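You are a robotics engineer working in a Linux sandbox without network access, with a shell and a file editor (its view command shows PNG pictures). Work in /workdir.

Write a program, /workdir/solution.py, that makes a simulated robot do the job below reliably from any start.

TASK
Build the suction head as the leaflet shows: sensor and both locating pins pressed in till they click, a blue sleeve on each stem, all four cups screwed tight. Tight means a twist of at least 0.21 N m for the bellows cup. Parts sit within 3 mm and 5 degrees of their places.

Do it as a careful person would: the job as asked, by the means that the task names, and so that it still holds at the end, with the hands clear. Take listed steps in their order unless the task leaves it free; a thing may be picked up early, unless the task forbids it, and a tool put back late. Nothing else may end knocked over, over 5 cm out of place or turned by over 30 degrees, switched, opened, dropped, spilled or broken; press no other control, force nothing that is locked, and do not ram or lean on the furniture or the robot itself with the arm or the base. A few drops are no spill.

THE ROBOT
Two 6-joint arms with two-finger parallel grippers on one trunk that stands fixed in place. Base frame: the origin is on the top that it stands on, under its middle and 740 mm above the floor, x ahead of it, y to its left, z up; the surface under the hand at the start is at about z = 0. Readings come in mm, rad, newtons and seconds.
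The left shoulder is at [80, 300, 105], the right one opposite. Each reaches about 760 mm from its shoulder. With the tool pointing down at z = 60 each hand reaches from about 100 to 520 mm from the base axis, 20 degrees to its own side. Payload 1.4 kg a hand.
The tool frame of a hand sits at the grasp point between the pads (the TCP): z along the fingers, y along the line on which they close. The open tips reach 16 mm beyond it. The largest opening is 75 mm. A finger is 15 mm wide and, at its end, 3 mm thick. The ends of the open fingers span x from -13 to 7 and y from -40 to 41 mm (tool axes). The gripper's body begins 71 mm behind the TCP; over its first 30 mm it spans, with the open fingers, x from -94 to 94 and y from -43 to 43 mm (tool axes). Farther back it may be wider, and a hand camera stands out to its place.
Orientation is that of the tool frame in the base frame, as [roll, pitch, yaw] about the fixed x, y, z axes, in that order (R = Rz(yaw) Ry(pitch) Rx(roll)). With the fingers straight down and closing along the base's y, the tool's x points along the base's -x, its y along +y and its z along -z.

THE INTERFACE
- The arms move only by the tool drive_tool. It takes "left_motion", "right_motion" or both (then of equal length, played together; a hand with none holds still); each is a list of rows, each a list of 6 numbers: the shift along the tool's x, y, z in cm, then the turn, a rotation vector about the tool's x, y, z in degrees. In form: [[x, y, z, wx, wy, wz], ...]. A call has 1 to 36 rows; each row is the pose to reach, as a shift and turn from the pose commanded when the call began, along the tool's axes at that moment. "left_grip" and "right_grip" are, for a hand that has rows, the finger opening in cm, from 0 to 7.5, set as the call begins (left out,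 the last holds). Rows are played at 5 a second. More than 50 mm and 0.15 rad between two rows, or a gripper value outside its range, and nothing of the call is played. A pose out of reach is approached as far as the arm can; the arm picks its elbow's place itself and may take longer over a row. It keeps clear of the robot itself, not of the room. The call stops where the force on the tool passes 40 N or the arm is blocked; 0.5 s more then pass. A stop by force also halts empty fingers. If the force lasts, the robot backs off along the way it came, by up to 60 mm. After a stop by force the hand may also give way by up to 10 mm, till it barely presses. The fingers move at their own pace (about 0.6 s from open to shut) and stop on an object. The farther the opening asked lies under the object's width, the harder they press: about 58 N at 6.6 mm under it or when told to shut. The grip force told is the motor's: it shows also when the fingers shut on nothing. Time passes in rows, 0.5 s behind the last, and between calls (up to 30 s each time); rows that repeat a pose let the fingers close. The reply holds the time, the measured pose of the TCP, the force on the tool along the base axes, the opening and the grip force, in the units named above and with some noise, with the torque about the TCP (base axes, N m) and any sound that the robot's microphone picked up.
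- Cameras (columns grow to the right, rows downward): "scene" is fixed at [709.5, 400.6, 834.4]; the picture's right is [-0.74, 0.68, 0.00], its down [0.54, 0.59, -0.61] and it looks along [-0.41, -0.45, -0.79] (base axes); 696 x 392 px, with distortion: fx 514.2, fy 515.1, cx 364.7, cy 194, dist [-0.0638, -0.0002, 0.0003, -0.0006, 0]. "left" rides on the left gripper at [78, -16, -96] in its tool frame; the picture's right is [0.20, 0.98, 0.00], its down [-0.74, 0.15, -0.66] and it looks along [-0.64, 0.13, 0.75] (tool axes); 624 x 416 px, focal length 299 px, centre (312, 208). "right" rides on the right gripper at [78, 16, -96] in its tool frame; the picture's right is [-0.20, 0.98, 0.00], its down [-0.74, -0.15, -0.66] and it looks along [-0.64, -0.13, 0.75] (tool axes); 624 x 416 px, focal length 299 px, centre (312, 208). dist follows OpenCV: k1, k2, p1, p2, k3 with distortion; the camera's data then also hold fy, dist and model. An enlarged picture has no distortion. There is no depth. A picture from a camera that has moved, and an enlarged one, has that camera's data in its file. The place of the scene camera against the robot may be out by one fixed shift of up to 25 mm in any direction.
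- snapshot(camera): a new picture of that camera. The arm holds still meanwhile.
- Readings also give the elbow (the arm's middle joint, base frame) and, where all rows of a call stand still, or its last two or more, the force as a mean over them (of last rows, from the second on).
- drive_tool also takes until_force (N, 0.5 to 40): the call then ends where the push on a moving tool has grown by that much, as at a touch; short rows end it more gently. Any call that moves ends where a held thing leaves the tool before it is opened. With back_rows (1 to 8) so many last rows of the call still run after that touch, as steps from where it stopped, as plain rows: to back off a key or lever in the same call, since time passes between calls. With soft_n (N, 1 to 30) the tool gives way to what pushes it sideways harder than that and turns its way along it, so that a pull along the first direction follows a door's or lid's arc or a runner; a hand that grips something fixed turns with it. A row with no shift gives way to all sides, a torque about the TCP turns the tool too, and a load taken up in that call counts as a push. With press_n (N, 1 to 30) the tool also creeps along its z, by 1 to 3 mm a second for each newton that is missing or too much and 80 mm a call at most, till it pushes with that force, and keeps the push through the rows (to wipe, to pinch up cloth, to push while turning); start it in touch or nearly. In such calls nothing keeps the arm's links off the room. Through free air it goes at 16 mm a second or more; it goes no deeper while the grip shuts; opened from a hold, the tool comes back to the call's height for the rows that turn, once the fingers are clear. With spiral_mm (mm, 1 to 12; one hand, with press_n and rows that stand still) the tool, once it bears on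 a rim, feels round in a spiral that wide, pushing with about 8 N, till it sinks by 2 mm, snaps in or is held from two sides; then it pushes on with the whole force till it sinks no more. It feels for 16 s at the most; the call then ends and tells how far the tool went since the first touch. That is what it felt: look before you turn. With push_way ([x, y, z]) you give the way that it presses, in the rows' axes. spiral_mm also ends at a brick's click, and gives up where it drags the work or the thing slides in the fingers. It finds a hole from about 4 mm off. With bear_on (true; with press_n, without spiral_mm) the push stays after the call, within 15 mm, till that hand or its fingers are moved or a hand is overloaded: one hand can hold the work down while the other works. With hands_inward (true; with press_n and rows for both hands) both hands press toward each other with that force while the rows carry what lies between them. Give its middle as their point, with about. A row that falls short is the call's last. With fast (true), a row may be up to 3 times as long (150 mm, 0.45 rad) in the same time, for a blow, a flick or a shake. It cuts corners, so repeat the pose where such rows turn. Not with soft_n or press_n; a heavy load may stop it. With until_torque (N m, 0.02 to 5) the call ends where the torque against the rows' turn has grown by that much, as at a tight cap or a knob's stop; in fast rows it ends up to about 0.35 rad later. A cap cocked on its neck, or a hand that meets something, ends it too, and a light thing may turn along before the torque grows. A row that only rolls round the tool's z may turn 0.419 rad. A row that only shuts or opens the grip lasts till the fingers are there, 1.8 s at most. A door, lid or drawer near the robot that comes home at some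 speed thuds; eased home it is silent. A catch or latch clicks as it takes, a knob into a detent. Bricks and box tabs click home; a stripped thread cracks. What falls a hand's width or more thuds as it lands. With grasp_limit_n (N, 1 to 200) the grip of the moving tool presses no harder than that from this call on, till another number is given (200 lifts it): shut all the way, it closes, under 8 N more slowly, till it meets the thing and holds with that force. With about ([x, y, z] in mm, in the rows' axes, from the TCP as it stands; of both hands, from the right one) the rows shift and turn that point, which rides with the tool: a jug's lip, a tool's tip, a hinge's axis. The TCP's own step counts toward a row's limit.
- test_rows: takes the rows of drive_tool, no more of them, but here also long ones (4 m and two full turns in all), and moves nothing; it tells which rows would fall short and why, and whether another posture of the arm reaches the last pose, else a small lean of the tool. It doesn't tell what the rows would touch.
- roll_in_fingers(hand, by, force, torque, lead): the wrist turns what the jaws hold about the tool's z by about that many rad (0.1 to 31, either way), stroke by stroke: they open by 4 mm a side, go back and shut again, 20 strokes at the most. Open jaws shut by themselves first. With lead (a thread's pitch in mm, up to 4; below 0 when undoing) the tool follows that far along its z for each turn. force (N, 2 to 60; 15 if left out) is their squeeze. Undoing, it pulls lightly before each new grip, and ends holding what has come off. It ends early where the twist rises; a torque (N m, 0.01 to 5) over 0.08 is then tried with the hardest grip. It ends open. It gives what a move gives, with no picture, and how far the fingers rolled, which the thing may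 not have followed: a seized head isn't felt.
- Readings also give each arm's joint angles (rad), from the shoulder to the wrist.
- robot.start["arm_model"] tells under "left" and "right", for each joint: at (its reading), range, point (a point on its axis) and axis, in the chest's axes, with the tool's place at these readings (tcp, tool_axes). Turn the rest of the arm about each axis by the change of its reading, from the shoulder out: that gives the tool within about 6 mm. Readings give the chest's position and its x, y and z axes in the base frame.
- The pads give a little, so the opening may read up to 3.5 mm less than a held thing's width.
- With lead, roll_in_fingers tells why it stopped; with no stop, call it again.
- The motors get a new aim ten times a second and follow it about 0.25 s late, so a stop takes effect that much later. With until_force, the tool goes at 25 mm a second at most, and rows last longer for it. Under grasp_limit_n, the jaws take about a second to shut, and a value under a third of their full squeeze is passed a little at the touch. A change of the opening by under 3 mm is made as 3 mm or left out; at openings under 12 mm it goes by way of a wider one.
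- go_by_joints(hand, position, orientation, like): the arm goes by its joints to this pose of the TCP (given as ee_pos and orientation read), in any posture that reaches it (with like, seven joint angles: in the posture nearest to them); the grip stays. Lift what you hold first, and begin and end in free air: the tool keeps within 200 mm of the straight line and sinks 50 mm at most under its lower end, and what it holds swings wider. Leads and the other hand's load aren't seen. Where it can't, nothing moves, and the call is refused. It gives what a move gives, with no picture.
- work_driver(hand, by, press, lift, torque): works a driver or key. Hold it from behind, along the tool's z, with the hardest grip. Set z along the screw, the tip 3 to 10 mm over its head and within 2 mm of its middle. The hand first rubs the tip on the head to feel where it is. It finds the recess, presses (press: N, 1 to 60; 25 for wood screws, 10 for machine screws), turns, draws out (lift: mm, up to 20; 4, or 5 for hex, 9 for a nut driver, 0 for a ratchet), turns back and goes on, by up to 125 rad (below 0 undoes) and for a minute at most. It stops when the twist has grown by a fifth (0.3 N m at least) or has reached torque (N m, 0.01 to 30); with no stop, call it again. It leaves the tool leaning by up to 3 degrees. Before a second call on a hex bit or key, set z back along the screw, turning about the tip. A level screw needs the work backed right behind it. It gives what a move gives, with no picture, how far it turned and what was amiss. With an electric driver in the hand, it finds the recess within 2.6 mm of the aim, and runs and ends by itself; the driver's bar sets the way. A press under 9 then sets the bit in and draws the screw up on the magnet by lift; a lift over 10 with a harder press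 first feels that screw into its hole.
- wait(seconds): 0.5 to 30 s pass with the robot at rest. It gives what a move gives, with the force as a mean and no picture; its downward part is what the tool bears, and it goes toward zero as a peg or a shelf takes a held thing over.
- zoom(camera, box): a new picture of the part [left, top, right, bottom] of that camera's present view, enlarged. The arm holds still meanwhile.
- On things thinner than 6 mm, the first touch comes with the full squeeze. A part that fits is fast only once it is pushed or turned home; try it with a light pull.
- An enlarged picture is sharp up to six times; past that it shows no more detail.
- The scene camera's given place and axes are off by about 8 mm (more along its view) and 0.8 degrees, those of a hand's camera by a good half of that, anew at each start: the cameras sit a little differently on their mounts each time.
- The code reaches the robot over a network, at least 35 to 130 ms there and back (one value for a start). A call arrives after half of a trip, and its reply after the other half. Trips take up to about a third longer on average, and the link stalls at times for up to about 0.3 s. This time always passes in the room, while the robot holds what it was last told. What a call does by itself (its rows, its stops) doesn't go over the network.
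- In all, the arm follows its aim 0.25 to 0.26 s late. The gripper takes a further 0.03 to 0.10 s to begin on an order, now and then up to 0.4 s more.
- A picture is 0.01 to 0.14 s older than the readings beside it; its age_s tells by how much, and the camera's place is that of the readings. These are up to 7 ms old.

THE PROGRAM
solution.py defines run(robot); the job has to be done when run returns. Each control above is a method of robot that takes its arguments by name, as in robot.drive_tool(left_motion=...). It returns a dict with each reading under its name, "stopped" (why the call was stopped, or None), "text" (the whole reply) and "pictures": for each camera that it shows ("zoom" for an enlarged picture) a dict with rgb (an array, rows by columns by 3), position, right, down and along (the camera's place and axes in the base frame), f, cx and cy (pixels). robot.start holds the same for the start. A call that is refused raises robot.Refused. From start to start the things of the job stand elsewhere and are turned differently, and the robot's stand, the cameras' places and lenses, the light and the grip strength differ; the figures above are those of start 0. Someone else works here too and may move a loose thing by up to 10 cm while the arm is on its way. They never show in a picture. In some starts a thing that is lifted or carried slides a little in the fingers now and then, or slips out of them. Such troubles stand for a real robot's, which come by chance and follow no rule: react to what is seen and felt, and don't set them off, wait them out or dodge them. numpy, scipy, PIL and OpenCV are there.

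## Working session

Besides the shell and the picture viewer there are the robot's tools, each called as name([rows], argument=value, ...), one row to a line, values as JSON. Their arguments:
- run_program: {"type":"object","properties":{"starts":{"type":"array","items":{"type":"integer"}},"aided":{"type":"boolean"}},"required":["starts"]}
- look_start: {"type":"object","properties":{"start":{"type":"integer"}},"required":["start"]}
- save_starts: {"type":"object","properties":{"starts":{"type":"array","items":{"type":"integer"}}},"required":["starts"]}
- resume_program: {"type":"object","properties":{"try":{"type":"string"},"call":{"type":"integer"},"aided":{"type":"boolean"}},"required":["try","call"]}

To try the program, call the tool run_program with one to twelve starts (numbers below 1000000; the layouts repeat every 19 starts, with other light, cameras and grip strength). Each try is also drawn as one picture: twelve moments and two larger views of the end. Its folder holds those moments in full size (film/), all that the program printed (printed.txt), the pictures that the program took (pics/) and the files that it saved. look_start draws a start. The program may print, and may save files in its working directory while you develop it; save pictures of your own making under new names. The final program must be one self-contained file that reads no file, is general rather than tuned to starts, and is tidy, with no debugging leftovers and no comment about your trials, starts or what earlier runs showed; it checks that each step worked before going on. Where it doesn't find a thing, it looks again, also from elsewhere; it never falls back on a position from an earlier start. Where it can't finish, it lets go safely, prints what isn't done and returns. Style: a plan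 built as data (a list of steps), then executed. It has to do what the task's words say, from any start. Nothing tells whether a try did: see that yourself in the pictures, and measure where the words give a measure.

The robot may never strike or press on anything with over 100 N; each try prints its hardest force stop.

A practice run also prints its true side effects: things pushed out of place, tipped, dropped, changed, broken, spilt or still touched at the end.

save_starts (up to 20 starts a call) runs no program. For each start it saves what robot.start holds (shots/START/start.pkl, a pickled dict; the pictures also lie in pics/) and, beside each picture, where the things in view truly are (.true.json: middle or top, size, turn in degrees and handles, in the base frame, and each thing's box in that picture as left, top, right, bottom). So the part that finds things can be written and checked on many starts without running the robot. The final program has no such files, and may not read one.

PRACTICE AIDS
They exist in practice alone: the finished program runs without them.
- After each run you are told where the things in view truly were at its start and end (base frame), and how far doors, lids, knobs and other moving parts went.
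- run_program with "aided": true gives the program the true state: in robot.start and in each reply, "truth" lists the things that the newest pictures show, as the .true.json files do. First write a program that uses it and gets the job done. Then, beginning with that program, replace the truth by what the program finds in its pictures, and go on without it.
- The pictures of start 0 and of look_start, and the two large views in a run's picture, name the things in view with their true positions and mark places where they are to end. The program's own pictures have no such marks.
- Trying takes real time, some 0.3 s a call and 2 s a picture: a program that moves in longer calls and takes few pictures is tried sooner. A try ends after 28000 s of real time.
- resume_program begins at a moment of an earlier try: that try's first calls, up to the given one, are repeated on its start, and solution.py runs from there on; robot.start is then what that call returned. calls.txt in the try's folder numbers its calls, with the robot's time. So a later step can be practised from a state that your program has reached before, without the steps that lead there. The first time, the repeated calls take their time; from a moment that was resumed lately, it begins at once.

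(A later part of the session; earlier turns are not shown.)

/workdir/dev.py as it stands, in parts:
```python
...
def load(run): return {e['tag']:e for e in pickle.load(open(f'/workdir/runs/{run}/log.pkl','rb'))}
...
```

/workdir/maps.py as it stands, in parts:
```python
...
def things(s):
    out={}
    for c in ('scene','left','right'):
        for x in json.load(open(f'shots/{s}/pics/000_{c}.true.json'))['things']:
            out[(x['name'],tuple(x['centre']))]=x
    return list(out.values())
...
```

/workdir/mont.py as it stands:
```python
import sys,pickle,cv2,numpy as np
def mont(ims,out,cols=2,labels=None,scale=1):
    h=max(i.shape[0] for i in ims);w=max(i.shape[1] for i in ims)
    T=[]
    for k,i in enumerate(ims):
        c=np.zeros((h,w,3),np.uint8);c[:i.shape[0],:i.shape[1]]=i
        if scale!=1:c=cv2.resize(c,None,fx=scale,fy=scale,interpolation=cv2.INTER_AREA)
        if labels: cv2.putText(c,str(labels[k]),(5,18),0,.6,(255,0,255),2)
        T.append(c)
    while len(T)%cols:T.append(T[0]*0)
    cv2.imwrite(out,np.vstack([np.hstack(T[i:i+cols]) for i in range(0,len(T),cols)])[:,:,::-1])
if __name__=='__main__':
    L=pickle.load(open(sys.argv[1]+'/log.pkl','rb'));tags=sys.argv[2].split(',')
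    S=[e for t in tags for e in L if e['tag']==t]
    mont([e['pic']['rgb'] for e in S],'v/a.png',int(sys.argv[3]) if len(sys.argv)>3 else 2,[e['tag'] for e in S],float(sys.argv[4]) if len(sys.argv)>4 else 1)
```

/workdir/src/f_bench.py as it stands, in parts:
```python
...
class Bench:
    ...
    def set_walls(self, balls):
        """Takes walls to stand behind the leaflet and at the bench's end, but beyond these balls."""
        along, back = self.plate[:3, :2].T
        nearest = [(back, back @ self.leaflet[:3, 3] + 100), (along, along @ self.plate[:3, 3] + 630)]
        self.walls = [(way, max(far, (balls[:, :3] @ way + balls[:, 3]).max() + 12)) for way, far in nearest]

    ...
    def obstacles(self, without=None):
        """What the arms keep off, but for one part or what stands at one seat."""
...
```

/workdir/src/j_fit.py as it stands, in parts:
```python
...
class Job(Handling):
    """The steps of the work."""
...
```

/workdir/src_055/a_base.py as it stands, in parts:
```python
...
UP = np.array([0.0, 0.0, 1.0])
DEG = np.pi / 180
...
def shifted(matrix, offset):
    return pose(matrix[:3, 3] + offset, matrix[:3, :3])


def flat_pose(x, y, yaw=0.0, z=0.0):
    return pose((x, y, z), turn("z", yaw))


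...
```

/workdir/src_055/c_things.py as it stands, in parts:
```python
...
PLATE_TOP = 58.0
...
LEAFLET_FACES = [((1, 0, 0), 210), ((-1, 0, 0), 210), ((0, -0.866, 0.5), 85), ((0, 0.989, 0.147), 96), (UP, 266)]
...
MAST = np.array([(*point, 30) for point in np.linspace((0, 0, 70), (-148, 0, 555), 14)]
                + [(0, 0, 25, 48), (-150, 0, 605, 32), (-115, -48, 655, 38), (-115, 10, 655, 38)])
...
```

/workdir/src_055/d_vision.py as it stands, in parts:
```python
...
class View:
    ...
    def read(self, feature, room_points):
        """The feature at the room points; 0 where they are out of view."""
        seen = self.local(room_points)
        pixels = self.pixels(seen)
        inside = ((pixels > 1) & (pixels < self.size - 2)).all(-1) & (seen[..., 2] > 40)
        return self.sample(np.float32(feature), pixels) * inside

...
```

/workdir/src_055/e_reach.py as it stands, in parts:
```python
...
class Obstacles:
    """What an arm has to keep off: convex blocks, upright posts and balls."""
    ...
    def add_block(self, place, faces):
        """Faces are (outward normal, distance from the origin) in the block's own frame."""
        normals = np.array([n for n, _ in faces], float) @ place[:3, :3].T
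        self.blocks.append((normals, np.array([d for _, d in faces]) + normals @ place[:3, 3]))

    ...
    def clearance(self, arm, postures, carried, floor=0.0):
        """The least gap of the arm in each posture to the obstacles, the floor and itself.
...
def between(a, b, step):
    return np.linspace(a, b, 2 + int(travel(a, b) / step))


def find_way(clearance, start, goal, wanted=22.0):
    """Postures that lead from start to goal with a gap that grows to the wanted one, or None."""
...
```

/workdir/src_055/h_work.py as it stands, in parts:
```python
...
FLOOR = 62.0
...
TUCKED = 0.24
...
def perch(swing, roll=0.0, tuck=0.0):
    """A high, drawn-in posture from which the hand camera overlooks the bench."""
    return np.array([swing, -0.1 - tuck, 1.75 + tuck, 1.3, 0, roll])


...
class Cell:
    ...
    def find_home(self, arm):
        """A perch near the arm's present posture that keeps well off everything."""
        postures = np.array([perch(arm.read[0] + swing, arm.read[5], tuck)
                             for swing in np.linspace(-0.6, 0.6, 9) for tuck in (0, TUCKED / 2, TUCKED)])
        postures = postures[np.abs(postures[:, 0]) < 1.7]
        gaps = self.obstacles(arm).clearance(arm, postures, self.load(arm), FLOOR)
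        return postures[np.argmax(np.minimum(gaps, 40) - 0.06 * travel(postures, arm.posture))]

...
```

```bash
cd /workdir && cat > t10.py <<'E'
from dev import *
import types
d=pickle.load(open(f'shots/{sys.argv[1]}/start.pkl','rb'));J=Job(types.SimpleNamespace(start=d));B=J.bench
B.plate=shifted(flat_pose(358.4,-192.5,-44.5*DEG),UP*PLATE_TOP);true=flat_pose(456,-16,-57*DEG)
arm=J.arms[0];print(arm.read)
O=Obstacles();O.add_block(true,LEAFLET_FACES)
for off in ((0,0,0),(3,-3,0),(-3,3,0.01),(6,-6,0),(8,-12,0)):
    B.leaflet=true@flat_pose(0,0,off[2]);B.leaflet=shifted(B.leaflet,(off[0],off[1],0));B.set_walls(J.filled);B.doubt=8
    home=J.find_home(arm);ob=J.obstacles(arm);balls=J.load(arm)
    for wanted in (22,10):
        way=find_way(lambda q:ob.clearance(arm,q,balls,FLOOR),arm.posture,home,wanted)
        if way is not None:break
    P=np.vstack([between(a,b,10) for a,b in zip(way,way[1:])])
    print(off,home,wanted,len(way));print(' model',ob.clearance(arm,P,balls,FLOOR).round());print(' true',O.clearance(arm,P,balls,FLOOR).round())
E
python t10.py 491
```

```text
[-0.2   0.07  1.7   1.39 -0.    0.19]
(0, 0, 0) [-0.8  -0.1   1.75  1.3   0.    0.19] 22 4
 model [-20. -18. -16. -13. -11. -11. -13. -16. -18. -17. -16. -10.  -4.  -6.   0.   6.   9.   7.   5.   6.  12.  17.  17.  15.  15.  10.   4.   5.   9.  14.  19.  24.  29.  34.  40.  45.]
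 true [-7. -5. -3. -0.  2.  2. -1. -3. -5. -4. -3.  3.  9.  7. 13. 19. 22. 20. 18. 19. 25. 30. 30. 28. 28. 22. 17. 17. 22. 27. 31. 36. 42. 47. 52. 52.]
(3, -3, 0) [-0.5  -0.34  1.99  1.3   0.    0.19] 22 3
 model [-16. -16. -15. -14. -13. -13. -12. -11. -10.  -9.  -4.  -4.  -4.  -0.   5.  11.  16.  18.  22.  27.  32.  37.  42.  42.  43.]
 true [-7. -7. -6. -6. -5. -4. -3. -2. -1.  3.  5.  5.  6. 12. 17. 23. 26. 29. 34. 39. 44. 49. 50. 51. 52.]
(-3, 3, 0.01) [-0.8  -0.1   1.75  1.3   0.    0.19] 22 4
 model [-25. -23. -20. -18. -15. -15. -18. -20. -22. -21. -19. -13.  -8.  -8.  -3.   3.   5.   3.   1.   4.   9.  14.  13.  11.  11.   6.  -0.   2.   6.  11.  16.  21.  26.  32.  37.  43.]
 true [-7. -5. -3. -0.  2.  2. -1. -3. -5. -4. -3.  3.  9.  7. 13. 19. 22. 20. 18. 19. 25. 30. 30. 28. 28. 22. 17. 17. 22. 27. 31. 36. 42. 47. 52. 52.]
(6, -6, 0) [-0.2  -0.34  1.99  1.3   0.    0.19] 22 2
 model [-13. -14. -10.  -7.  -3.   0.   4.   7.  10.  13.  15.  18.  21.  23.  26.  29.  31.  34.  37.  39.  42.]
 true [-7. -5. -2.  1.  4.  6.  9. 12. 15. 17. 20. 23. 25. 28. 31. 33. 36. 39. 41. 44. 46.]
(8, -12, 0) [-0.2  -0.34  1.99  1.3   0.    0.19] 22 2
 model [-11.  -8.  -4.  -1.   3.   6.  10.  13.  16.  19.  21.  24.  27.  29.  32.  35.  37.  40.  43.  45.  48.]
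 true [-7. -5. -2.  1.  4.  6.  9. 12. 15. 17. 20. 23. 25. 28. 31. 33. 36. 39. 41. 44. 46.]
```

```bash
cd /workdir && ls shots | tr '\n' ' '; cat maps.py | head -20; cat > t11.py <<'E'
from dev import *
from maps import things
import types,os
for s in sorted(map(int,os.listdir('shots'))):
    e=[t for t in things(s) if t['name']=='leaflet']
    if not e: continue
    d=pickle.load(open(f'shots/{s}/start.pkl','rb'));J=Job(types.SimpleNamespace(start=d))
    true=flat_pose(*e[0]['centre'][:2],e[0]['turn']*DEG if 'turn' in e[0] else e[0]['yaw']*DEG)
    O=Obstacles();O.add_block(true,LEAFLET_FACES);O.balls=MAST[:9];o=[]
    for arm in J.arms:
        c=O.clearance(arm,between(arm.posture,perch(arm.read[0],arm.read[5],TUCKED),10),J.load(arm),0);o.append(f'{arm.hand[0]} {c[0]:.0f} {c.min():.0f} {c[-1]:.0f}')
    print(s,s%19,*o,end=' | ')
E
python -c "
from maps import things
print([t for t in things(0) if t['name']=='leaflet'][:1])"; python t11.py
```

```text
0 1 10 101 11 12 13 14 15 16 17 18 19 2 20 200 201 202 203 204 205 206 207 208 209 21 210 211 212 213 214 215 216 217 218 219 22 220 221 222 223 224 225 226 227 228 229 23 230 231 232 233 234 235 236 237 238 239 24 240 241 242 243 244 245 246 247 248 249 25 250 251 252 253 254 255 256 257 258 259 26 260 261 262 263 264 265 266 267 268 269 27 270 271 272 273 274 275 276 277 278 279 28 280 281 282 283 284 285 286 287 288 289 29 290 291 292 293 294 295 296 297 298 299 3 30 300 301 302 303 304 305 306 307 308 309 31 310 311 312 313 314 315 316 317 318 32 33 34 35 36 37 4 400 450 491 5 6 7 8 9 import pickle,json,numpy as np,cv2
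def things(s):
    out={}
    for c in ('scene','left','right'):
        for x in json.load(open(f'shots/{s}/pics/000_{c}.true.json'))['things']:
            out[(x['name'],tuple(x['centre']))]=x
    return list(out.values())
def back(p,uv,z):
    K=np.array([[p['f'],0,p['cx']],[0,p.get('fy',p['f']),p['cy']],[0,0,1]])
    n=cv2.undistortPoints(np.array(uv,float).reshape(-1,1,2),K,np.array(p.get('dist',np.zeros(5)),float)).reshape(-1,2)
    d=n[:,:1]*p['right']+n[:,1:]*p['down']+p['along']
    return p['position']+d*((z-p['position'][2])/d[:,2:])
if __name__=='__main__':
  ims=[]
  for s in range(19):
    d=pickle.load(open(f'shots/{s}/start.pkl','rb'))
    im=np.full((400,400,3),255,np.uint8)
    sc=0.3
    P=lambda x,y:(int(200-y*sc),int(330-x*sc))
    for sy in (300,-300):
[{'name': 'leaflet', 'centre': [436.0, -341.0, 133.0], 'size': [420.0, 193.0, 265.0], 'yaw': -177.0, 'tilt': 0, 'foot_top_z': [0.0, 265.0], 'box': [0, 0, 357, 416]}]
0 0 l 52 41 41 r 40 34 34 | 2 2 l 52 31 48 r 52 52 52 | 3 3 l 52 41 41 r 11 11 52 | 4 4 l 51 41 41 r 52 41 41 | 5 5 l 29 29 52 r 52 52 52 | 6 6 l 52 34 41 r 52 41 41 | 7 7 l -6 -8 52 r 52 52 52 | 8 8 l 26 26 52 r 52 52 52 | 9 9 l 52 52 52 r 52 52 52 | 10 10 l 52 52 52 r 52 52 52 | 11 11 l 52 52 52 r 52 52 52 | 13 13 l 27 20 30 r 52 52 52 | 14 14 l -6 -6 52 r 52 41 41 | 15 15 l 52 37 52 r 52 52 52 | 16 16 l -8 -8 46 r 52 52 52 | 17 17 l 52 41 41 r 52 52 52 | 18 18 l 52 41 41 r 52 41 41 | 19 0 l 52 41 41 r 40 34 34 | 21 2 l 52 31 48 r 52 52 52 | 22 3 l 52 41 41 r 11 11 52 | 23 4 l 51 41 41 r 52 41 41 | 24 5 l 29 29 52 r 52 52 52 | 25 6 l 52 33 41 r 52 41 41 | 26 7 l -6 -8 52 r 52 52 52 | 27 8 l 26 26 52 r 52 52 52 | 28 9 l 52 52 52 r 52 52 52 | 29 10 l 52 52 52 r 52 52 52 | 30 11 l 52 52 52 r 52 52 52 | 32 13 l 27 20 30 r 52 52 52 | 33 14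 l -6 -6 52 r 52 41 41 | 34 15 l 52 37 51 r 52 52 52 | 35 16 l -7 -7 46 r 52 52 52 | 36 17 l 52 41 41 r 52 52 52 | 37 18 l 52 41 41 r 52 41 41 | 101 6 l 52 33 41 r 52 41 41 | 200 10 l 52 52 52 r 52 52 52 | 201 11 l 52 52 52 r 52 52 52 | 203 13 l 27 20 30 r 52 52 52 | 204 14 l -6 -6 52 r 52 41 41 | 205 15 l 52 37 51 r 52 52 52 | 206 16 l -7 -7 46 r 52 52 52 | 207 17 l 52 41 41 r 52 52 52 | 208 18 l 52 41 41 r 52 41 41 | 209 0 l 52 41 41 r 40 34 34 | 211 2 l 52 31 48 r 52 52 52 | 212 3 l 52 41 41 r 11 11 52 | 213 4 l 51 41 41 r 52 41 41 | 214 5 l 29 29 52 r 52 52 52 | 215 6 l 52 34 41 r 52 41 41 | 216 7 l -6 -9 52 r 52 52 52 | 217 8 l 27 27 52 r 52 52 52 | 218 9 l 52 52 52 r 52 52 52 | 219 10 l 52 52 52 r 52 52 52 | 220 11 l 52 52 52 r 52 52 52 | 222 13 l 27 20 31 r 52 52 52 | 223 14 l -6 -6 52 r 52 41 41 | 224 15 l 52 37 51 r 52 52 52 | 225 16 l -7 -7 46 r 52 52 52 | 226 17 l 52 41 41 r 52 52 52 | 227 18 l 52 41 41 r 52 41 41 | 228 0 l 52 41 41 r 40 34 34 | 230 2 l 52 31 48 r 52 52 52 | 231 3 l 52 41 41 r 11 11 52 | 232 4 l 51 41 41 r 52 41 41 | 233 5 l 29 29 52 r 52 52 52 | 234 6 l 52 34 41 r 52 41 41 | 235 7 l -6 -8 52 r 52 52 52 | 236 8 l 27 27 52 r 52 52 52 | 237 9 l 52 52 52 r 52 52 52 | 238 10 l 52 52 52 r 52 52 52 | 239 11 l 52 52 52 r 52 52 52 | 241 13 l 27 20 30 r 52 52 52 | 242 14 l -6 -6 52 r 52 41 41 | 243 15 l 52 37 52 r 52 52 52 | 244 16 l -8 -8 46 r 52 52 52 | 245 17 l 52 41 41 r 52 52 52 | 246 18 l 52 41 41 r 52 41 41 | 247 0 l 52 41 41 r 40 34 34 | 249 2 l 52 31 48 r 52 52 52 | 250 3 l 52 41 41 r 11 11 52 | 251 4 l 51 41 41 r 52 41 41 | 252 5 l 29 29 52 r 52 52 52 | 253 6 l 52 34 41 r 52 41 41 | 254 7 l -6 -8 52 r 52 52 52 | 255 8 l 26 26 52 r 52 52 52 | 256 9 l 52 52 52 r 52 52 52 | 257 10 l 52 52 52 r 52 52 52 | 258 11 l 52 52 52 r 52 52 52 | 260 13 l 27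 20 30 r 52 52 52 | 261 14 l -6 -6 52 r 52 41 41 | 262 15 l 52 37 52 r 52 52 52 | 263 16 l -7 -7 47 r 52 52 52 | 264 17 l 52 41 41 r 52 52 52 | 265 18 l 52 41 41 r 52 41 41 | 266 0 l 52 41 41 r 40 34 34 | 268 2 l 52 31 48 r 52 52 52 | 269 3 l 52 41 41 r 11 11 52 | 270 4 l 51 41 41 r 52 41 41 | 271 5 l 29 29 52 r 52 52 52 | 272 6 l 52 34 41 r 52 41 41 | 273 7 l -6 -9 52 r 52 52 52 | 274 8 l 26 26 52 r 52 52 52 | 275 9 l 52 52 52 r 52 52 52 | 276 10 l 52 52 52 r 52 52 52 | 277 11 l 52 52 52 r 52 52 52 | 279 13 l 27 20 30 r 52 52 52 | 280 14 l -6 -6 52 r 52 41 41 | 281 15 l 52 37 52 r 52 52 52 | 282 16 l -7 -7 46 r 52 52 52 | 283 17 l 52 41 41 r 52 52 52 | 284 18 l 52 41 41 r 52 41 41 | 285 0 l 52 41 41 r 40 34 34 | 287 2 l 52 31 48 r 52 52 52 | 288 3 l 52 41 41 r 11 11 52 | 289 4 l 51 41 41 r 52 41 41 | 290 5 l 29 29 52 r 52 52 52 | 291 6 l 52 33 41 r 52 41 41 | 292 7 l -6 -8 52 r 52 52 52 | 293 8 l 27 27 52 r 52 52 52 | 294 9 l 52 52 52 r 52 52 52 | 295 10 l 52 52 52 r 52 52 52 | 296 11 l 52 52 52 r 52 52 52 | 298 13 l 27 20 30 r 52 52 52 | 299 14 l -6 -6 52 r 52 41 41 | 300 15 l 52 37 51 r 52 52 52 | 301 16 l -7 -7 46 r 52 52 52 | 302 17 l 52 41 41 r 52 52 52 | 303 18 l 52 41 41 r 52 41 41 | 304 0 l 52 41 41 r 40 34 34 | 306 2 l 52 31 48 r 52 52 52 | 307 3 l 52 41 41 r 11 11 52 | 308 4 l 51 41 41 r 52 41 41 | 309 5 l 29 29 52 r 52 52 52 | 310 6 l 52 33 41 r 52 41 41 | 311 7 l -6 -8 52 r 52 52 52 | 312 8 l 26 26 52 r 52 52 52 | 313 9 l 52 52 52 r 52 52 52 | 314 10 l 52 52 52 r 52 52 52 | 315 11 l 52 52 52 r 52 52 52 | 317 13 l 27 20 30 r 52 52 52 | 318 14 l -6 -6 52 r 52 41 41 | 450 13 l 27 20 30 r 52 52 52 | 491 16 l -7 -7 46 r 52 52 52 | 
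```

```bash
cd /workdir && ls && cmp solution.py final_064.py && wc -l src/*.py
```

```text
build.py
cal.py
cal2.py
cal3.py
calls.py
dev.py
devtail.py
dv.py
dv2.py
dv3.py
dv4.py
dv5.py
dv6.py
dv7.py
dv8.py
dv9.py
e.py
e1.py
e2.py
e3.py
e4.py
e5.py
ed.py
endv.py
f1.py
f2.py
f3.py
f4.py
f5.py
f6.py
f7.py
f8.py
final_038.py
final_040.py
final_047.py
final_055.py
final_064.py
fr.py
fr2.py
g1.py
k1.py
kin0.py
l1.py
lc
lf
lfl.py
lint.py
maps.py
mont.py
o1.txt
o2.txt
p1.py
p2.py
p3.py
p4.py
p5.py
p6.py
p7.py
p8.py
pics
q1.py
q10.py
q11.py
q12.py
q13.py
q14.py
q15.py
q16.py
q17.py
q18.py
q19.py
q2.py
q20.py
q21.py
q22.py
q23.py
q24.py
q25.py
q26.py
q27.py
q28.py
q29.py
q3.py
q30.py
q31.py
q32.py
q33.py
q34.py
q35.py
q36.py
q37.py
q38.py
q4.py
q5.py
q6.py
q7.py
q8.py
q9.py
r1.py
r2.py
replay.py
runs
shots
show.py
solution.py
src
src_018
src_019
src_020
src_021
src_024
src_033
src_035
src_037
src_038
src_047
src_055
start0
t1.py
t10.py
t11.py
t2.py
t3.py
t4.py
t5.py
t6.py
t7.py
t8.py
t9.py
u1.py
u2.py
u3.pkl
u3.py
u4.py
u5.py
u6.py
v
vis0.py
w1.py
x1.py
xlib.py
y1.py
y2.py
    91 src/a_base.py
   113 src/b_shapes.py
    89 src/c_things.py
   205 src/d_vision.py
   183 src/e_reach.py
   399 src/f_bench.py
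   249 src/g_arm.py
   450 src/h_work.py
   354 src/i_job.py
   324 src/j_fit.py
    40 src/k_run.py
  2497 total
```

```bash
cd /workdir && cat src/h_work.py
```

```text
# ---------------------------------------------------------------- the robot at the bench

FLOOR = 62.0
HOVER = 3.0
PLAY = 9.0
REGRIP_COST = 20.0
TUCKED = 0.24
LEANS = np.array([0, 10, 20, 28, 36, 43, 48, -14, -26]) * DEG
GRIP_POINT = np.array([1.0, 0, 11.0])
SURROUNDINGS = Slab(50, 50, -30, []).hull()


def grip_for(kind, lean):
    """The pose in the tool's frame of a standing part that is taken with this lean."""
    axes = hand_axes(0, lean)
    return inverse(pose(UP * (kind.hold + kind.spare * abs(np.sin(lean))) - axes @ GRIP_POINT, axes))


def perch(swing, roll=0.0, tuck=0.0):
    """A high, drawn-in posture from which the hand camera overlooks the bench."""
    return np.array([swing, -0.1 - tuck, 1.75 + tuck, 1.3, 0, roll])


def is_in_sight(arm, posture, point, obstacles):
    eye = (arm.tool_in(posture) @ arm.mount)[:3, 3]
    return obstacles.distance(np.linspace(point, eye, 20)[1:], 20.0).min() > 0


class Cell:
    """Both arms and the bench: getting about, looking round and measuring."""

    def __init__(self, robot):
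        self.robot, self.bench = robot, Bench()
        self.arms = [Arm(robot, hand) for hand in BASES]
        self.homes = {arm: perch(arm.read[0], arm.read[5]) for arm in self.arms}
        self.filled = np.vstack([arm.balls() for arm in self.arms])
        self.scene_fault = np.eye(4)
        self.busy = None

    # -- getting about

    def obstacles(self, arm, without=None):
        found = self.bench.obstacles(without)
        for other in self.arms:
            if other is not arm:
                balls = other.balls(self.homes[other] if other is self.busy else None)
                found.balls = np.vstack([found.balls, balls[balls[:, 3] > 9]])
        return found

    def load(self, arm):
        return arm.carried(max(arm.width, arm.opening), arm.held and arm.held.kind, arm.grip)

    def rise(self, arm, height=None):
        """Lifts the hand by the height, or until it and what it holds are over the things on the table."""
        if height is None:
            balls = self.load(arm)
            height = FLOOR + 12 - (apply(arm.tool @ inverse(arm.end), balls[:, :3])[:, 2] - balls[:, 3]).min()
        heights = np.linspace(0, height, 2 + int(abs(height) / 8))[1:]
        while height > 1 and len(heights):
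            path = arm.column(arm.tool, heights, straight=-8)
            if path is not None:
                return arm.follow(path, step=12)
            heights = heights[:-1]

    def go(self, arm, goal, opening=None):
        """Moves through free air."""
        if self.busy not in (None, arm):
            idle, self.busy = self.busy, None
            self.go(idle, self.homes[idle])
        self.busy = arm
        self.rise(arm)
        obstacles, balls = self.obstacles(arm), self.load(arm)
        if opening is not None and opening > arm.width:
            balls = np.vstack([balls, arm.carried(opening)])
        for wanted in (22, 10):
            way = find_way(lambda q: obstacles.clearance(arm, q, balls, FLOOR), arm.posture, goal, wanted)
            if way is not None:
                arm.follow(way[1:], opening=opening)
                break
        if way is None or norm((arm.tool - arm.tool_in(goal))[:3, 3]) > 25:
            raise Setback(f"the {arm.hand} arm finds no free way")

    def find_home(self, arm):
        """A perch near the arm's present posture that keeps well off everything."""
        postures = np.array([perch(arm.read[0] + swing, arm.read[5], tuck)
                             for swing in np.linspace(-0.6, 0.6, 9) for tuck in (0, TUCKED / 2, TUCKED)])
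        postures = postures[np.abs(postures[:, 0]) < 1.7]
        gaps = self.obstacles(arm).clearance(arm, postures, self.load(arm), FLOOR)
        return postures[np.argmax(np.minimum(gaps, 40) - 0.06 * travel(postures, arm.posture))]

    def perches(self, arm, tuck=0.0):
        ahead = bearing(self.bench.plate[:3, 3] - BASES[arm.hand])
        postures = [perch(np.clip(ahead + k * 0.62, -1.7, 1.7), 0, tuck) for k in (0, 1, -1, 2, -2)]
        gaps = self.obstacles(arm).clearance(arm, np.array(postures), self.load(arm), FLOOR)
        return [posture for posture, gap in zip(postures, gaps) if gap > 25] or [self.homes[arm]]

    # -- looking round

    def block_robot(self, view, arms, grow):
        view.block_balls(MAST, grow - 10)
        for arm in self.arms:
            view.block(patch(38 + grow, 102 + grow, 0, 70) + BASES[arm.hand] * (1, 1, 0))
        for arm in arms:
            view.block_balls(arm.balls(), grow)

    def scene_view(self, box=None):
        view = View(picture_from(self.robot, "scene", box))
        view.camera = view.told @ self.scene_fault
        self.block_robot(view, self.arms, 5)
        view.blocked[view.orange() > 0.5] = 0
        return view

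    def hand_view(self, arm, box=None):
        view = arm.look(box)
        self.block_robot(view, [other for other in self.arms if other is not arm], 8)
        return view

    def hand_views(self, arm, points, margin=12):
        """The hand camera's whole picture, and an enlargement of the part that shows the points."""
        whole = self.hand_view(arm)
        return [whole, self.hand_view(arm, whole.box_round(points, margin))]

    def scene_overlooks(self):
        return overlooks(View(self.robot.start["pictures"]["scene"]), self.bench.plate[:3, 3])

    def survey_from_above(self):
        if self.scene_overlooks():
            view = self.scene_view()
            self.bench.follow_leaflet(view)
            self.bench.survey(view, 7.0)

    def survey_by_hand(self, arm, view):
        if arm.held:
            view.block(apply(arm.tool @ arm.grip, arm.held.kind.shape.hull() * 1.2))
        self.bench.survey(view, 5.0)

    def by_use(self):
        """The arms, the one that is at work first."""
        return sorted(self.arms, key=lambda arm: (not arm.sightings, arm is not self.busy))

    def views_all_over(self, near):
        """Gives ever new views of the table, most of them round a point, each with the camera that took it."""
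        spots = self.bench.table_spots() + 10 * UP
        worth = 1 / (1 + (norm((spots - near)[:, :2]) / 100) ** 2)
        for arm in self.by_use():
            untried = norm(spots - BASES[arm.hand]) < 760
            cameras = [(functools.partial(self.hand_view, arm), 0.85), (self.scene_view, 0.15)]
            with suppress(Setback):
                self.calibrate(arm)
                while (worth * untried).max() > 0.01:
                    spot = spots[np.argmax(worth * untried)]
                    untried &= norm(spots - spot) > 45
                    for posture in self.viewpoints(arm, spot, 1):
                        with suppress(Setback):
                            self.go(arm, posture, OPEN)
                        log(' lookout', arm.hand, spot, (worth * untried).max())  #DEV
                        for camera, gain in cameras[:1 + self.scene_overlooks()]:
                            view = camera()
                            yield view, camera
                            worth *= 1 - gain * view.read(view.blocked == 0, spots) * overlooks(view, spots)

    def leads(self, kind, near):
        """Gives parts of this kind that may be there, as more and more of the bench is seen."""
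        def is_fresh(spot):
            return sum(norm((spot - other)[:2]) < 20 for other in tried) < 3

        bench, known, tried = self.bench, list(self.bench.parts), []
        yield from sorted(bench.in_empty_slots(kind), key=lambda part: norm(part.spot - near))
        for view, camera in self.views_all_over(near):
            spots = sorted(filter(is_fresh, bench.unknown_things(view)), key=lambda spot: norm(spot - near))[:3]
            bench.survey(view, 7.0)
            found = [part for part in bench.parts_of(kind) if part not in known and is_fresh(part.spot)]
            tried += [part.spot for part in found] * 2 or spots
            if not found:
                found = [bench.recognised(camera(view.box_round(spot + SURROUNDINGS)), kind, spot) for spot in spots]
            yield from filter(None, found)

    def find_another(self, kind, near):
        """Searches the bench, if a part of this kind is lacking, for one that rests in whatever way."""
        return self.bench.lacks(kind) and any(self.confirm(part) for part in self.leads(kind, near))

    def by_nearness(self):
        """The arms, the one nearer to the plate first."""
        return sorted(self.arms, key=lambda arm: norm(self.bench.plate[:3, 3] - BASES[arm.hand]))

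    def first_looks(self):
        """Gives ever new views of a bench that is hardly known yet; the arms move only drawn in."""
        yield [self.scene_view()]
        for arm in self.arms:
            self.homes[arm] = perch(arm.read[0], arm.read[5], TUCKED)
            arm.follow([self.homes[arm]])
        yield [self.scene_view()] + [self.hand_view(arm) for arm in self.arms]
        arm = self.by_nearness()[0]
        for posture in self.perches(arm, TUCKED)[:3]:
            with suppress(Setback):
                self.go(arm, posture)
            yield [self.scene_view(), self.hand_view(arm)]

    def locate(self):
        """Finds the plate and the leaflet roughly; while they do not show plainly, it looks from more places."""
        for views in self.first_looks():
            for view in views:
                clarity = self.bench.find_plate(view)
            for view in views:
                self.bench.follow_leaflet(view)
            self.bench.set_walls(self.filled)
            if clarity > 0.6:
                return
        if clarity < 0.25:
            raise Setback("the plate and the leaflet are not to be seen")

    def get_ready(self):
        """Finds the plate, and calibrates the arm nearer to it and the scene camera."""
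        self.locate()
        bench, (main, other) = self.bench, self.by_nearness()
        self.homes = {arm: self.find_home(arm) for arm in self.arms}
        if norm((other.tool - bench.plate)[:2, 3]) < 250:
            self.go(other, self.homes[other])
        self.calibrate(main)
        with suppress(Setback):
            ahead = bearing(bench.leaflet[:3, 3] - BASES[main.hand])
            self.go(main, min(self.perches(main), key=lambda posture: abs(posture[0] - ahead)))
            bench.follow_leaflet(self.hand_view(main))
        bench.set_walls(self.filled)
        bench.doubt = 8.0
        self.homes = {arm: self.find_home(arm) for arm in self.arms}
        self.go(other, self.homes[other])
        bench.doubt = 0.0
        with suppress(Setback):
            self.step_aside(main)
        self.calibrate_scene_camera()

    def take_stock(self):
        """Surveys the bench and searches for what is hidden, so that no part is in the way unknown."""
        self.survey_from_above()
        for kind in (SENSORS, SLEEVES, CUPS):
            for _ in range(kind.count):
                if not self.find_another(kind, self.bench.plate[:3, 3]):
                    break

    def step_aside(self, arm):
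        """Perches the arm where it hides least of the plate and its surroundings from the scene camera."""
        def hidden(posture):
            view = View(self.robot.start["pictures"]["scene"])
            view.block_balls(arm.balls(posture), 10)
            return sum(view.read(view.blocked, apply(self.bench.plate, points)).mean()
                       for points in (patch(100, 65, 0, 20), patch(350, 180, -40, 35)))

        self.go(arm, min(self.perches(arm), key=hidden))

    def calibrate_scene_camera(self):
        """Finds the scene camera's true pose from where it shows the plate."""
        plate, whole = self.bench.plate, self.scene_view()
        guess, score = best_placing(whole, Colours(whole).plate_marks(), plate[:2, 3], 80, 6, [bearing(plate[:, 0])])
        guess = shifted(guess, UP * PLATE_TOP) if score > 0.25 else plate
        close = self.scene_view(whole.box_round(apply(guess, PLATE.hull()), 8))
        x = np.r_[(plate - guess)[:3, 3] @ whole.told[:3, :3], 0, 0, 0]
        self.scene_fault, spread = small_pose(x), np.array([14, 14, 14, 0.008, 0.008, 0.008])

        def place_of(y):
            return inverse(whole.told @ small_pose(y)) @ plate

        x = fit_edges([whole], PLATE, place_of, x, np.zeros(6), spread, (3, 3, 2)).x
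        fit = fit_edges([close], PLATE, place_of, x, np.zeros(6), spread, (6, 4, 3, 2))
        log('scene', score, (plate - guess)[:2, 3], fit.x[:3], fit.x[3:] / DEG, fit.share, fit.count, show=([close], PLATE, fit))  #DEV
        if fit.share > 0.4:
            self.scene_fault = small_pose(fit.x)

    # -- measuring

    def viewpoints(self, arm, point, count, part=None, covered=False):
        """Postures that show the point, or the part there, and differ from each other as much as they can."""
        obstacles, postures, chosen = self.obstacles(arm, part), [], []
        ahead = bearing(point - BASES[arm.hand])
        for heading, lean, back, height in itertools.product(
                ahead + np.arange(-90, 91, 30) * DEG, (0, 0.2, 0.4), (30, 90, 150, 220), (128, 163)):
            position = point * (1, 1, 0) - turn("z", heading)[:, 0] * back + UP * height
            tool = pose(position, hand_axes(heading, lean))
            seen, posture = unit(apply(inverse(tool @ arm.mount), point)), arm.posture_for(tool)
            if posture is not None and leeway(posture) > 0.1 and abs(seen[0]) < 0.3 and -0.42 < seen[1] < -0.08:
                if covered or is_in_sight(arm, posture, point, obstacles):
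                    postures.append(posture)
        if postures:
            gaps = obstacles.clearance(arm, np.array(postures), arm.carried(OPEN), FLOOR)
            postures = np.array(postures)[gaps >= min(15, np.median(gaps))]
            away = -travel(postures, np.median(postures, 0))
            for _ in range(min(count, len(postures))):
                chosen.append(postures[away.argmax()])
                away = np.min([travel(postures, posture) for posture in chosen], 0)
        return chosen

    def plate_postures(self, arm, count):
        return self.viewpoints(arm, self.bench.plate[:3, 3], count, covered=True)

    def confirm(self, part):
        """Tells whether a hand camera makes the part out from some place; if not, it is forgotten."""
        parts = self.bench.parts
        if part not in parts:
            parts.append(part)
        places = ((arm, posture) for arm in self.by_use() for posture in self.viewpoints(arm, part.middle, 3, part))
        for arm, posture in itertools.islice(places, 3):
            with suppress(Setback):
                self.calibrate(arm)
                self.go(arm, posture, OPEN)
                if self.sight_part(arm, part) or self.sight_anew(arm, part):
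                    return True
            if part not in parts:
                return False
        parts.remove(part)
        return False

    def calibrate(self, arm):
        """Shows the plate to the hand camera from several postures, unless that has been done."""
        for posture in self.plate_postures(arm, 12) if len(arm.sightings) < 3 else ():
            with suppress(Setback):
                self.go(arm, posture, OPEN)
                view = self.hand_view(arm)
                if arm.mount_fits and self.sight_plate(arm, [view]) is not None and self.bench.doubt:
                    self.bench.follow_leaflet(view)
            if len(arm.sightings) >= 5:
                return
        if len(arm.sightings) < 3:
            raise Setback(f"the {arm.hand} hand's camera does not make out the plate")

    def fit_plate(self, arm, views):
        """The plate's pose in the camera's frame, or None. If it is not where expected, it is sought farther."""
        def place_of(x):
            return expected @ small_pose(x)

        def tried(x, spread, least):
            nearby = grid((6, 1), (6, 1), (3, 3), 0, 0, 0)
            fit = find_edges(views[:1], shape, place_of, x, spread, nearby, (5, 4, 3, 2), keep=2)
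            fit = fit_edges(views, shape, place_of, fit.x, np.zeros(6), spread, (2, 1.5))
            log('  plate', fit.x[:3], fit.x[3:] / DEG, fit.share, fit.count, show=(views, shape, fit))  #DEV
            return fit if fit.share > least and fit.count > 60 else None

        expected = inverse(views[0].camera) @ self.bench.plate
        screens = [(arm.held.kind.shape, inverse(self.bench.plate) @ arm.tool @ arm.grip)] if arm.held else []
        shape = Group([(PLATE, np.eye(4))] + self.bench.fixtures(), screens)
        narrow, wide = np.array([3, 3, 2, 0.01, 0.01, 0.01]), np.array([20, 20, 12, 0.05, 0.05, 0.06])
        fit = tried(np.zeros(6), *((narrow, 0.5) if len(arm.sightings) >= 3 else (wide, 0.72)))
        if fit is None:
            rough = find_edges([views[0].coarse(views[0].orange(), 3)], PLATE, place_of, np.zeros(6), wide,
                               grid((45, 3), (45, 3), (14, 7), 0, 0, (0.2, 0.05)), (5, 4, 3, 2))
            fit = tried(rough.x, wide, 0.72)
        return fit and fit.place

    def sight_plate(self, arm, views):
        """The plate's pose as these views show it, or None. It also goes into the arm's calibration."""
        place = self.fit_plate(arm, views)
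        if place is None:
            return None
        if not arm.held or len(arm.sightings) < 14:
            arm.sightings.append((arm.read, place))
            alone = not any(other.sightings for other in self.arms if other is not arm)
            found = arm.calibrate(self.bench.plate, (30, 30, 0.1) if alone else (1, 1, 0.004))
            self.bench.plate = found if alone else self.bench.plate
            for view in views:
                view.camera = arm.tool @ arm.mount
        return views[0].camera @ place

    def sight_holder(self, views, reach):
        """Measures where the holder stands; tells whether it was made out."""
        bench, camera = self.bench, views[0].camera
        expected = inverse(camera) @ shifted(bench.holder, UP * (HOLDER_TOP - bench.holder[2, 3]))
        stock = [part for part in bench.parts if part.slot is not None]
        members = [(part.kind.shape, pose((part.slot, 0, -HOLDER_DEPTH))) for part in stock]
        group = Group([(HOLDER, np.eye(4))] + members, bench.screens(bench.holder, stock))
        trials = grid((reach, 1), (reach, 1), (3, 3), (0.004 * reach, 0.02))
        fit = find_edges(views[:1], group, lambda x: expected @ flat_pose(x[0], x[1], x[3], x[2]), np.zeros(4),
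                         np.array([reach, reach, 1.2, 0.08]), trials, shows=lambda at: apply(camera, at)[:, 2] > 0)
        log('  holder', fit.x, fit.share, fit.count, show=(views, group, fit))  #DEV
        bench.holder_missed = fit.share <= 0.4
        if fit.share > 0.4:
            bench.set_holder(camera @ fit.place, 2.0)
        return fit.share > 0.4

    def sight_part(self, arm, part):
        """Measures where a loose part rests; tells whether it was made out."""
        def place_of(x):
            return inverse(views[0].camera) @ part.kind.resting(spot + x[:3], part.heading + x[3], part.tip)

        def shows(points):
            return apply(views[0].camera, points)[:, 2] > low

        views, reach = self.hand_views(arm, part.hull(), 12 + 2 * part.doubt), 4 + 2.5 * part.doubt
        made_out = part.slot is None or self.sight_holder(views, reach)
        if made_out:
            shape = Group([(part.kind.shape, np.eye(4))], self.bench.screens(part.place, [part]))
            if part.slot is None:
                spot, low = part.footing, -9
                trials = grid((reach, 0.6), (reach, 0.6), (2, 2), (0.1 * part.lying, 0.05))
            else:
                spot, low, reach, trials = part.spot, HOLDER_TOP - 2, 1.0, grid(0, 0, 0, 0)
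            spread = np.array([reach, reach, 0.6, 0.1 * part.lying + 1e-4])
            fit = max((find_edges(order, shape, place_of, np.zeros(4), spread, trials, shows=shows)
                       for order in (views, views[::-1])), key=lambda found: found.share)
            log('  part', part.kind.name, part.spot, part.tip, fit.x, fit.share, fit.count, show=(views, shape, fit))  #DEV
            made_out = fit.share > 0.48 and fit.count > 30
        if made_out:
            part.spot, part.heading, part.doubt = spot + fit.x[:3], part.heading + fit.x[3], 1.0
            self.bench.block_parts(views[0], [part])
        self.survey_by_hand(arm, views[0])
        return made_out

    def sight_anew(self, arm, part):
        """Like sight_part, for a part that may rest in another way than was thought."""
        if part.slot is not None or part not in self.bench.parts:
            return False
        view = self.hand_views(arm, part.spot + SURROUNDINGS)[1]
        found = self.bench.recognised(view, part.kind, part.footing, [part])
        if found is not None:
            part.spot, part.heading, part.tip, part.doubt = found.spot, found.heading, found.tip, found.doubt
        return found is not None and self.sight_part(arm, part)

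    def sight_grip(self, arm, views):
        """Measures how the part sits in the fingers; tells whether it was made out or is merely hidden."""
        def shows(points):
            x, y, z = apply(arm.mount, points).T
            return (np.abs(y) < arm.width / 2 - 1.5) | (z > Fingers.TIP + 2) | (z < -8)

        def place_of(x):
            return inverse(arm.mount) @ arm.taken_with @ hold @ small_pose(np.r_[x, 0]) @ inverse(hold)

        kind, hold = arm.held.kind, pose(UP * arm.held.kind.hold)
        shape = Group([(kind.shape, np.eye(4))], self.bench.screens(arm.tool @ arm.grip, ()))
        hidden = [view.blocked for view in views]
        for view in views:
            view.blocked = np.zeros_like(view.blocked)
        firm = np.array([0.6, 0.25, 0.6, 0.003, 0.015])
        fit = find_edges(views[::-1], shape, place_of, np.zeros(5), firm, grid((2, 0.5), 0, (2, 0.5), 0, 0),
                         shows=shows, keep=2)
        loose, trials = np.array([6, 0.3, 8, 0.005, 0.08]), grid((10, 0.7), 0, (13, 0.7), 0, (0.2, 0.04))
        slid = max((find_edges(views[::-1], shape, place_of, (0, 0, sunk, 0, 0), loose, trials, shows=shows, keep=3)
                    for sunk in (-2, kind.hold - kind.shape.height + 4)), key=lambda found: found.share)
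        for view, blocked in zip(views, hidden):
            view.blocked = blocked
        log('  grip', fit.x[:3], fit.x[3:] / DEG, fit.share, fit.count, '|', slid.x[:3], slid.x[3:] / DEG, slid.share, show=(views, shape, fit))  #DEV
        if fit.shown < 50:
            return True
        if slid.share > max(fit.share + 0.08 * (norm(fit.x / firm) < 3), 0.5):
            log('! slid', slid.x[:3], slid.x[3:] / DEG, fit.share, slid.share, show=(views, shape, slid))  #DEV
            if norm(slid.x[:3]) > 3:
                print(f"The {kind.name} has slid by {norm(slid.x[:3]):.0f} mm in the fingers.")
            fit, arm.taken_with = slid, arm.mount @ slid.place
        if fit.share > 0.45:
            arm.grip = arm.mount @ fit.place
        return fit.share > 0.45
```

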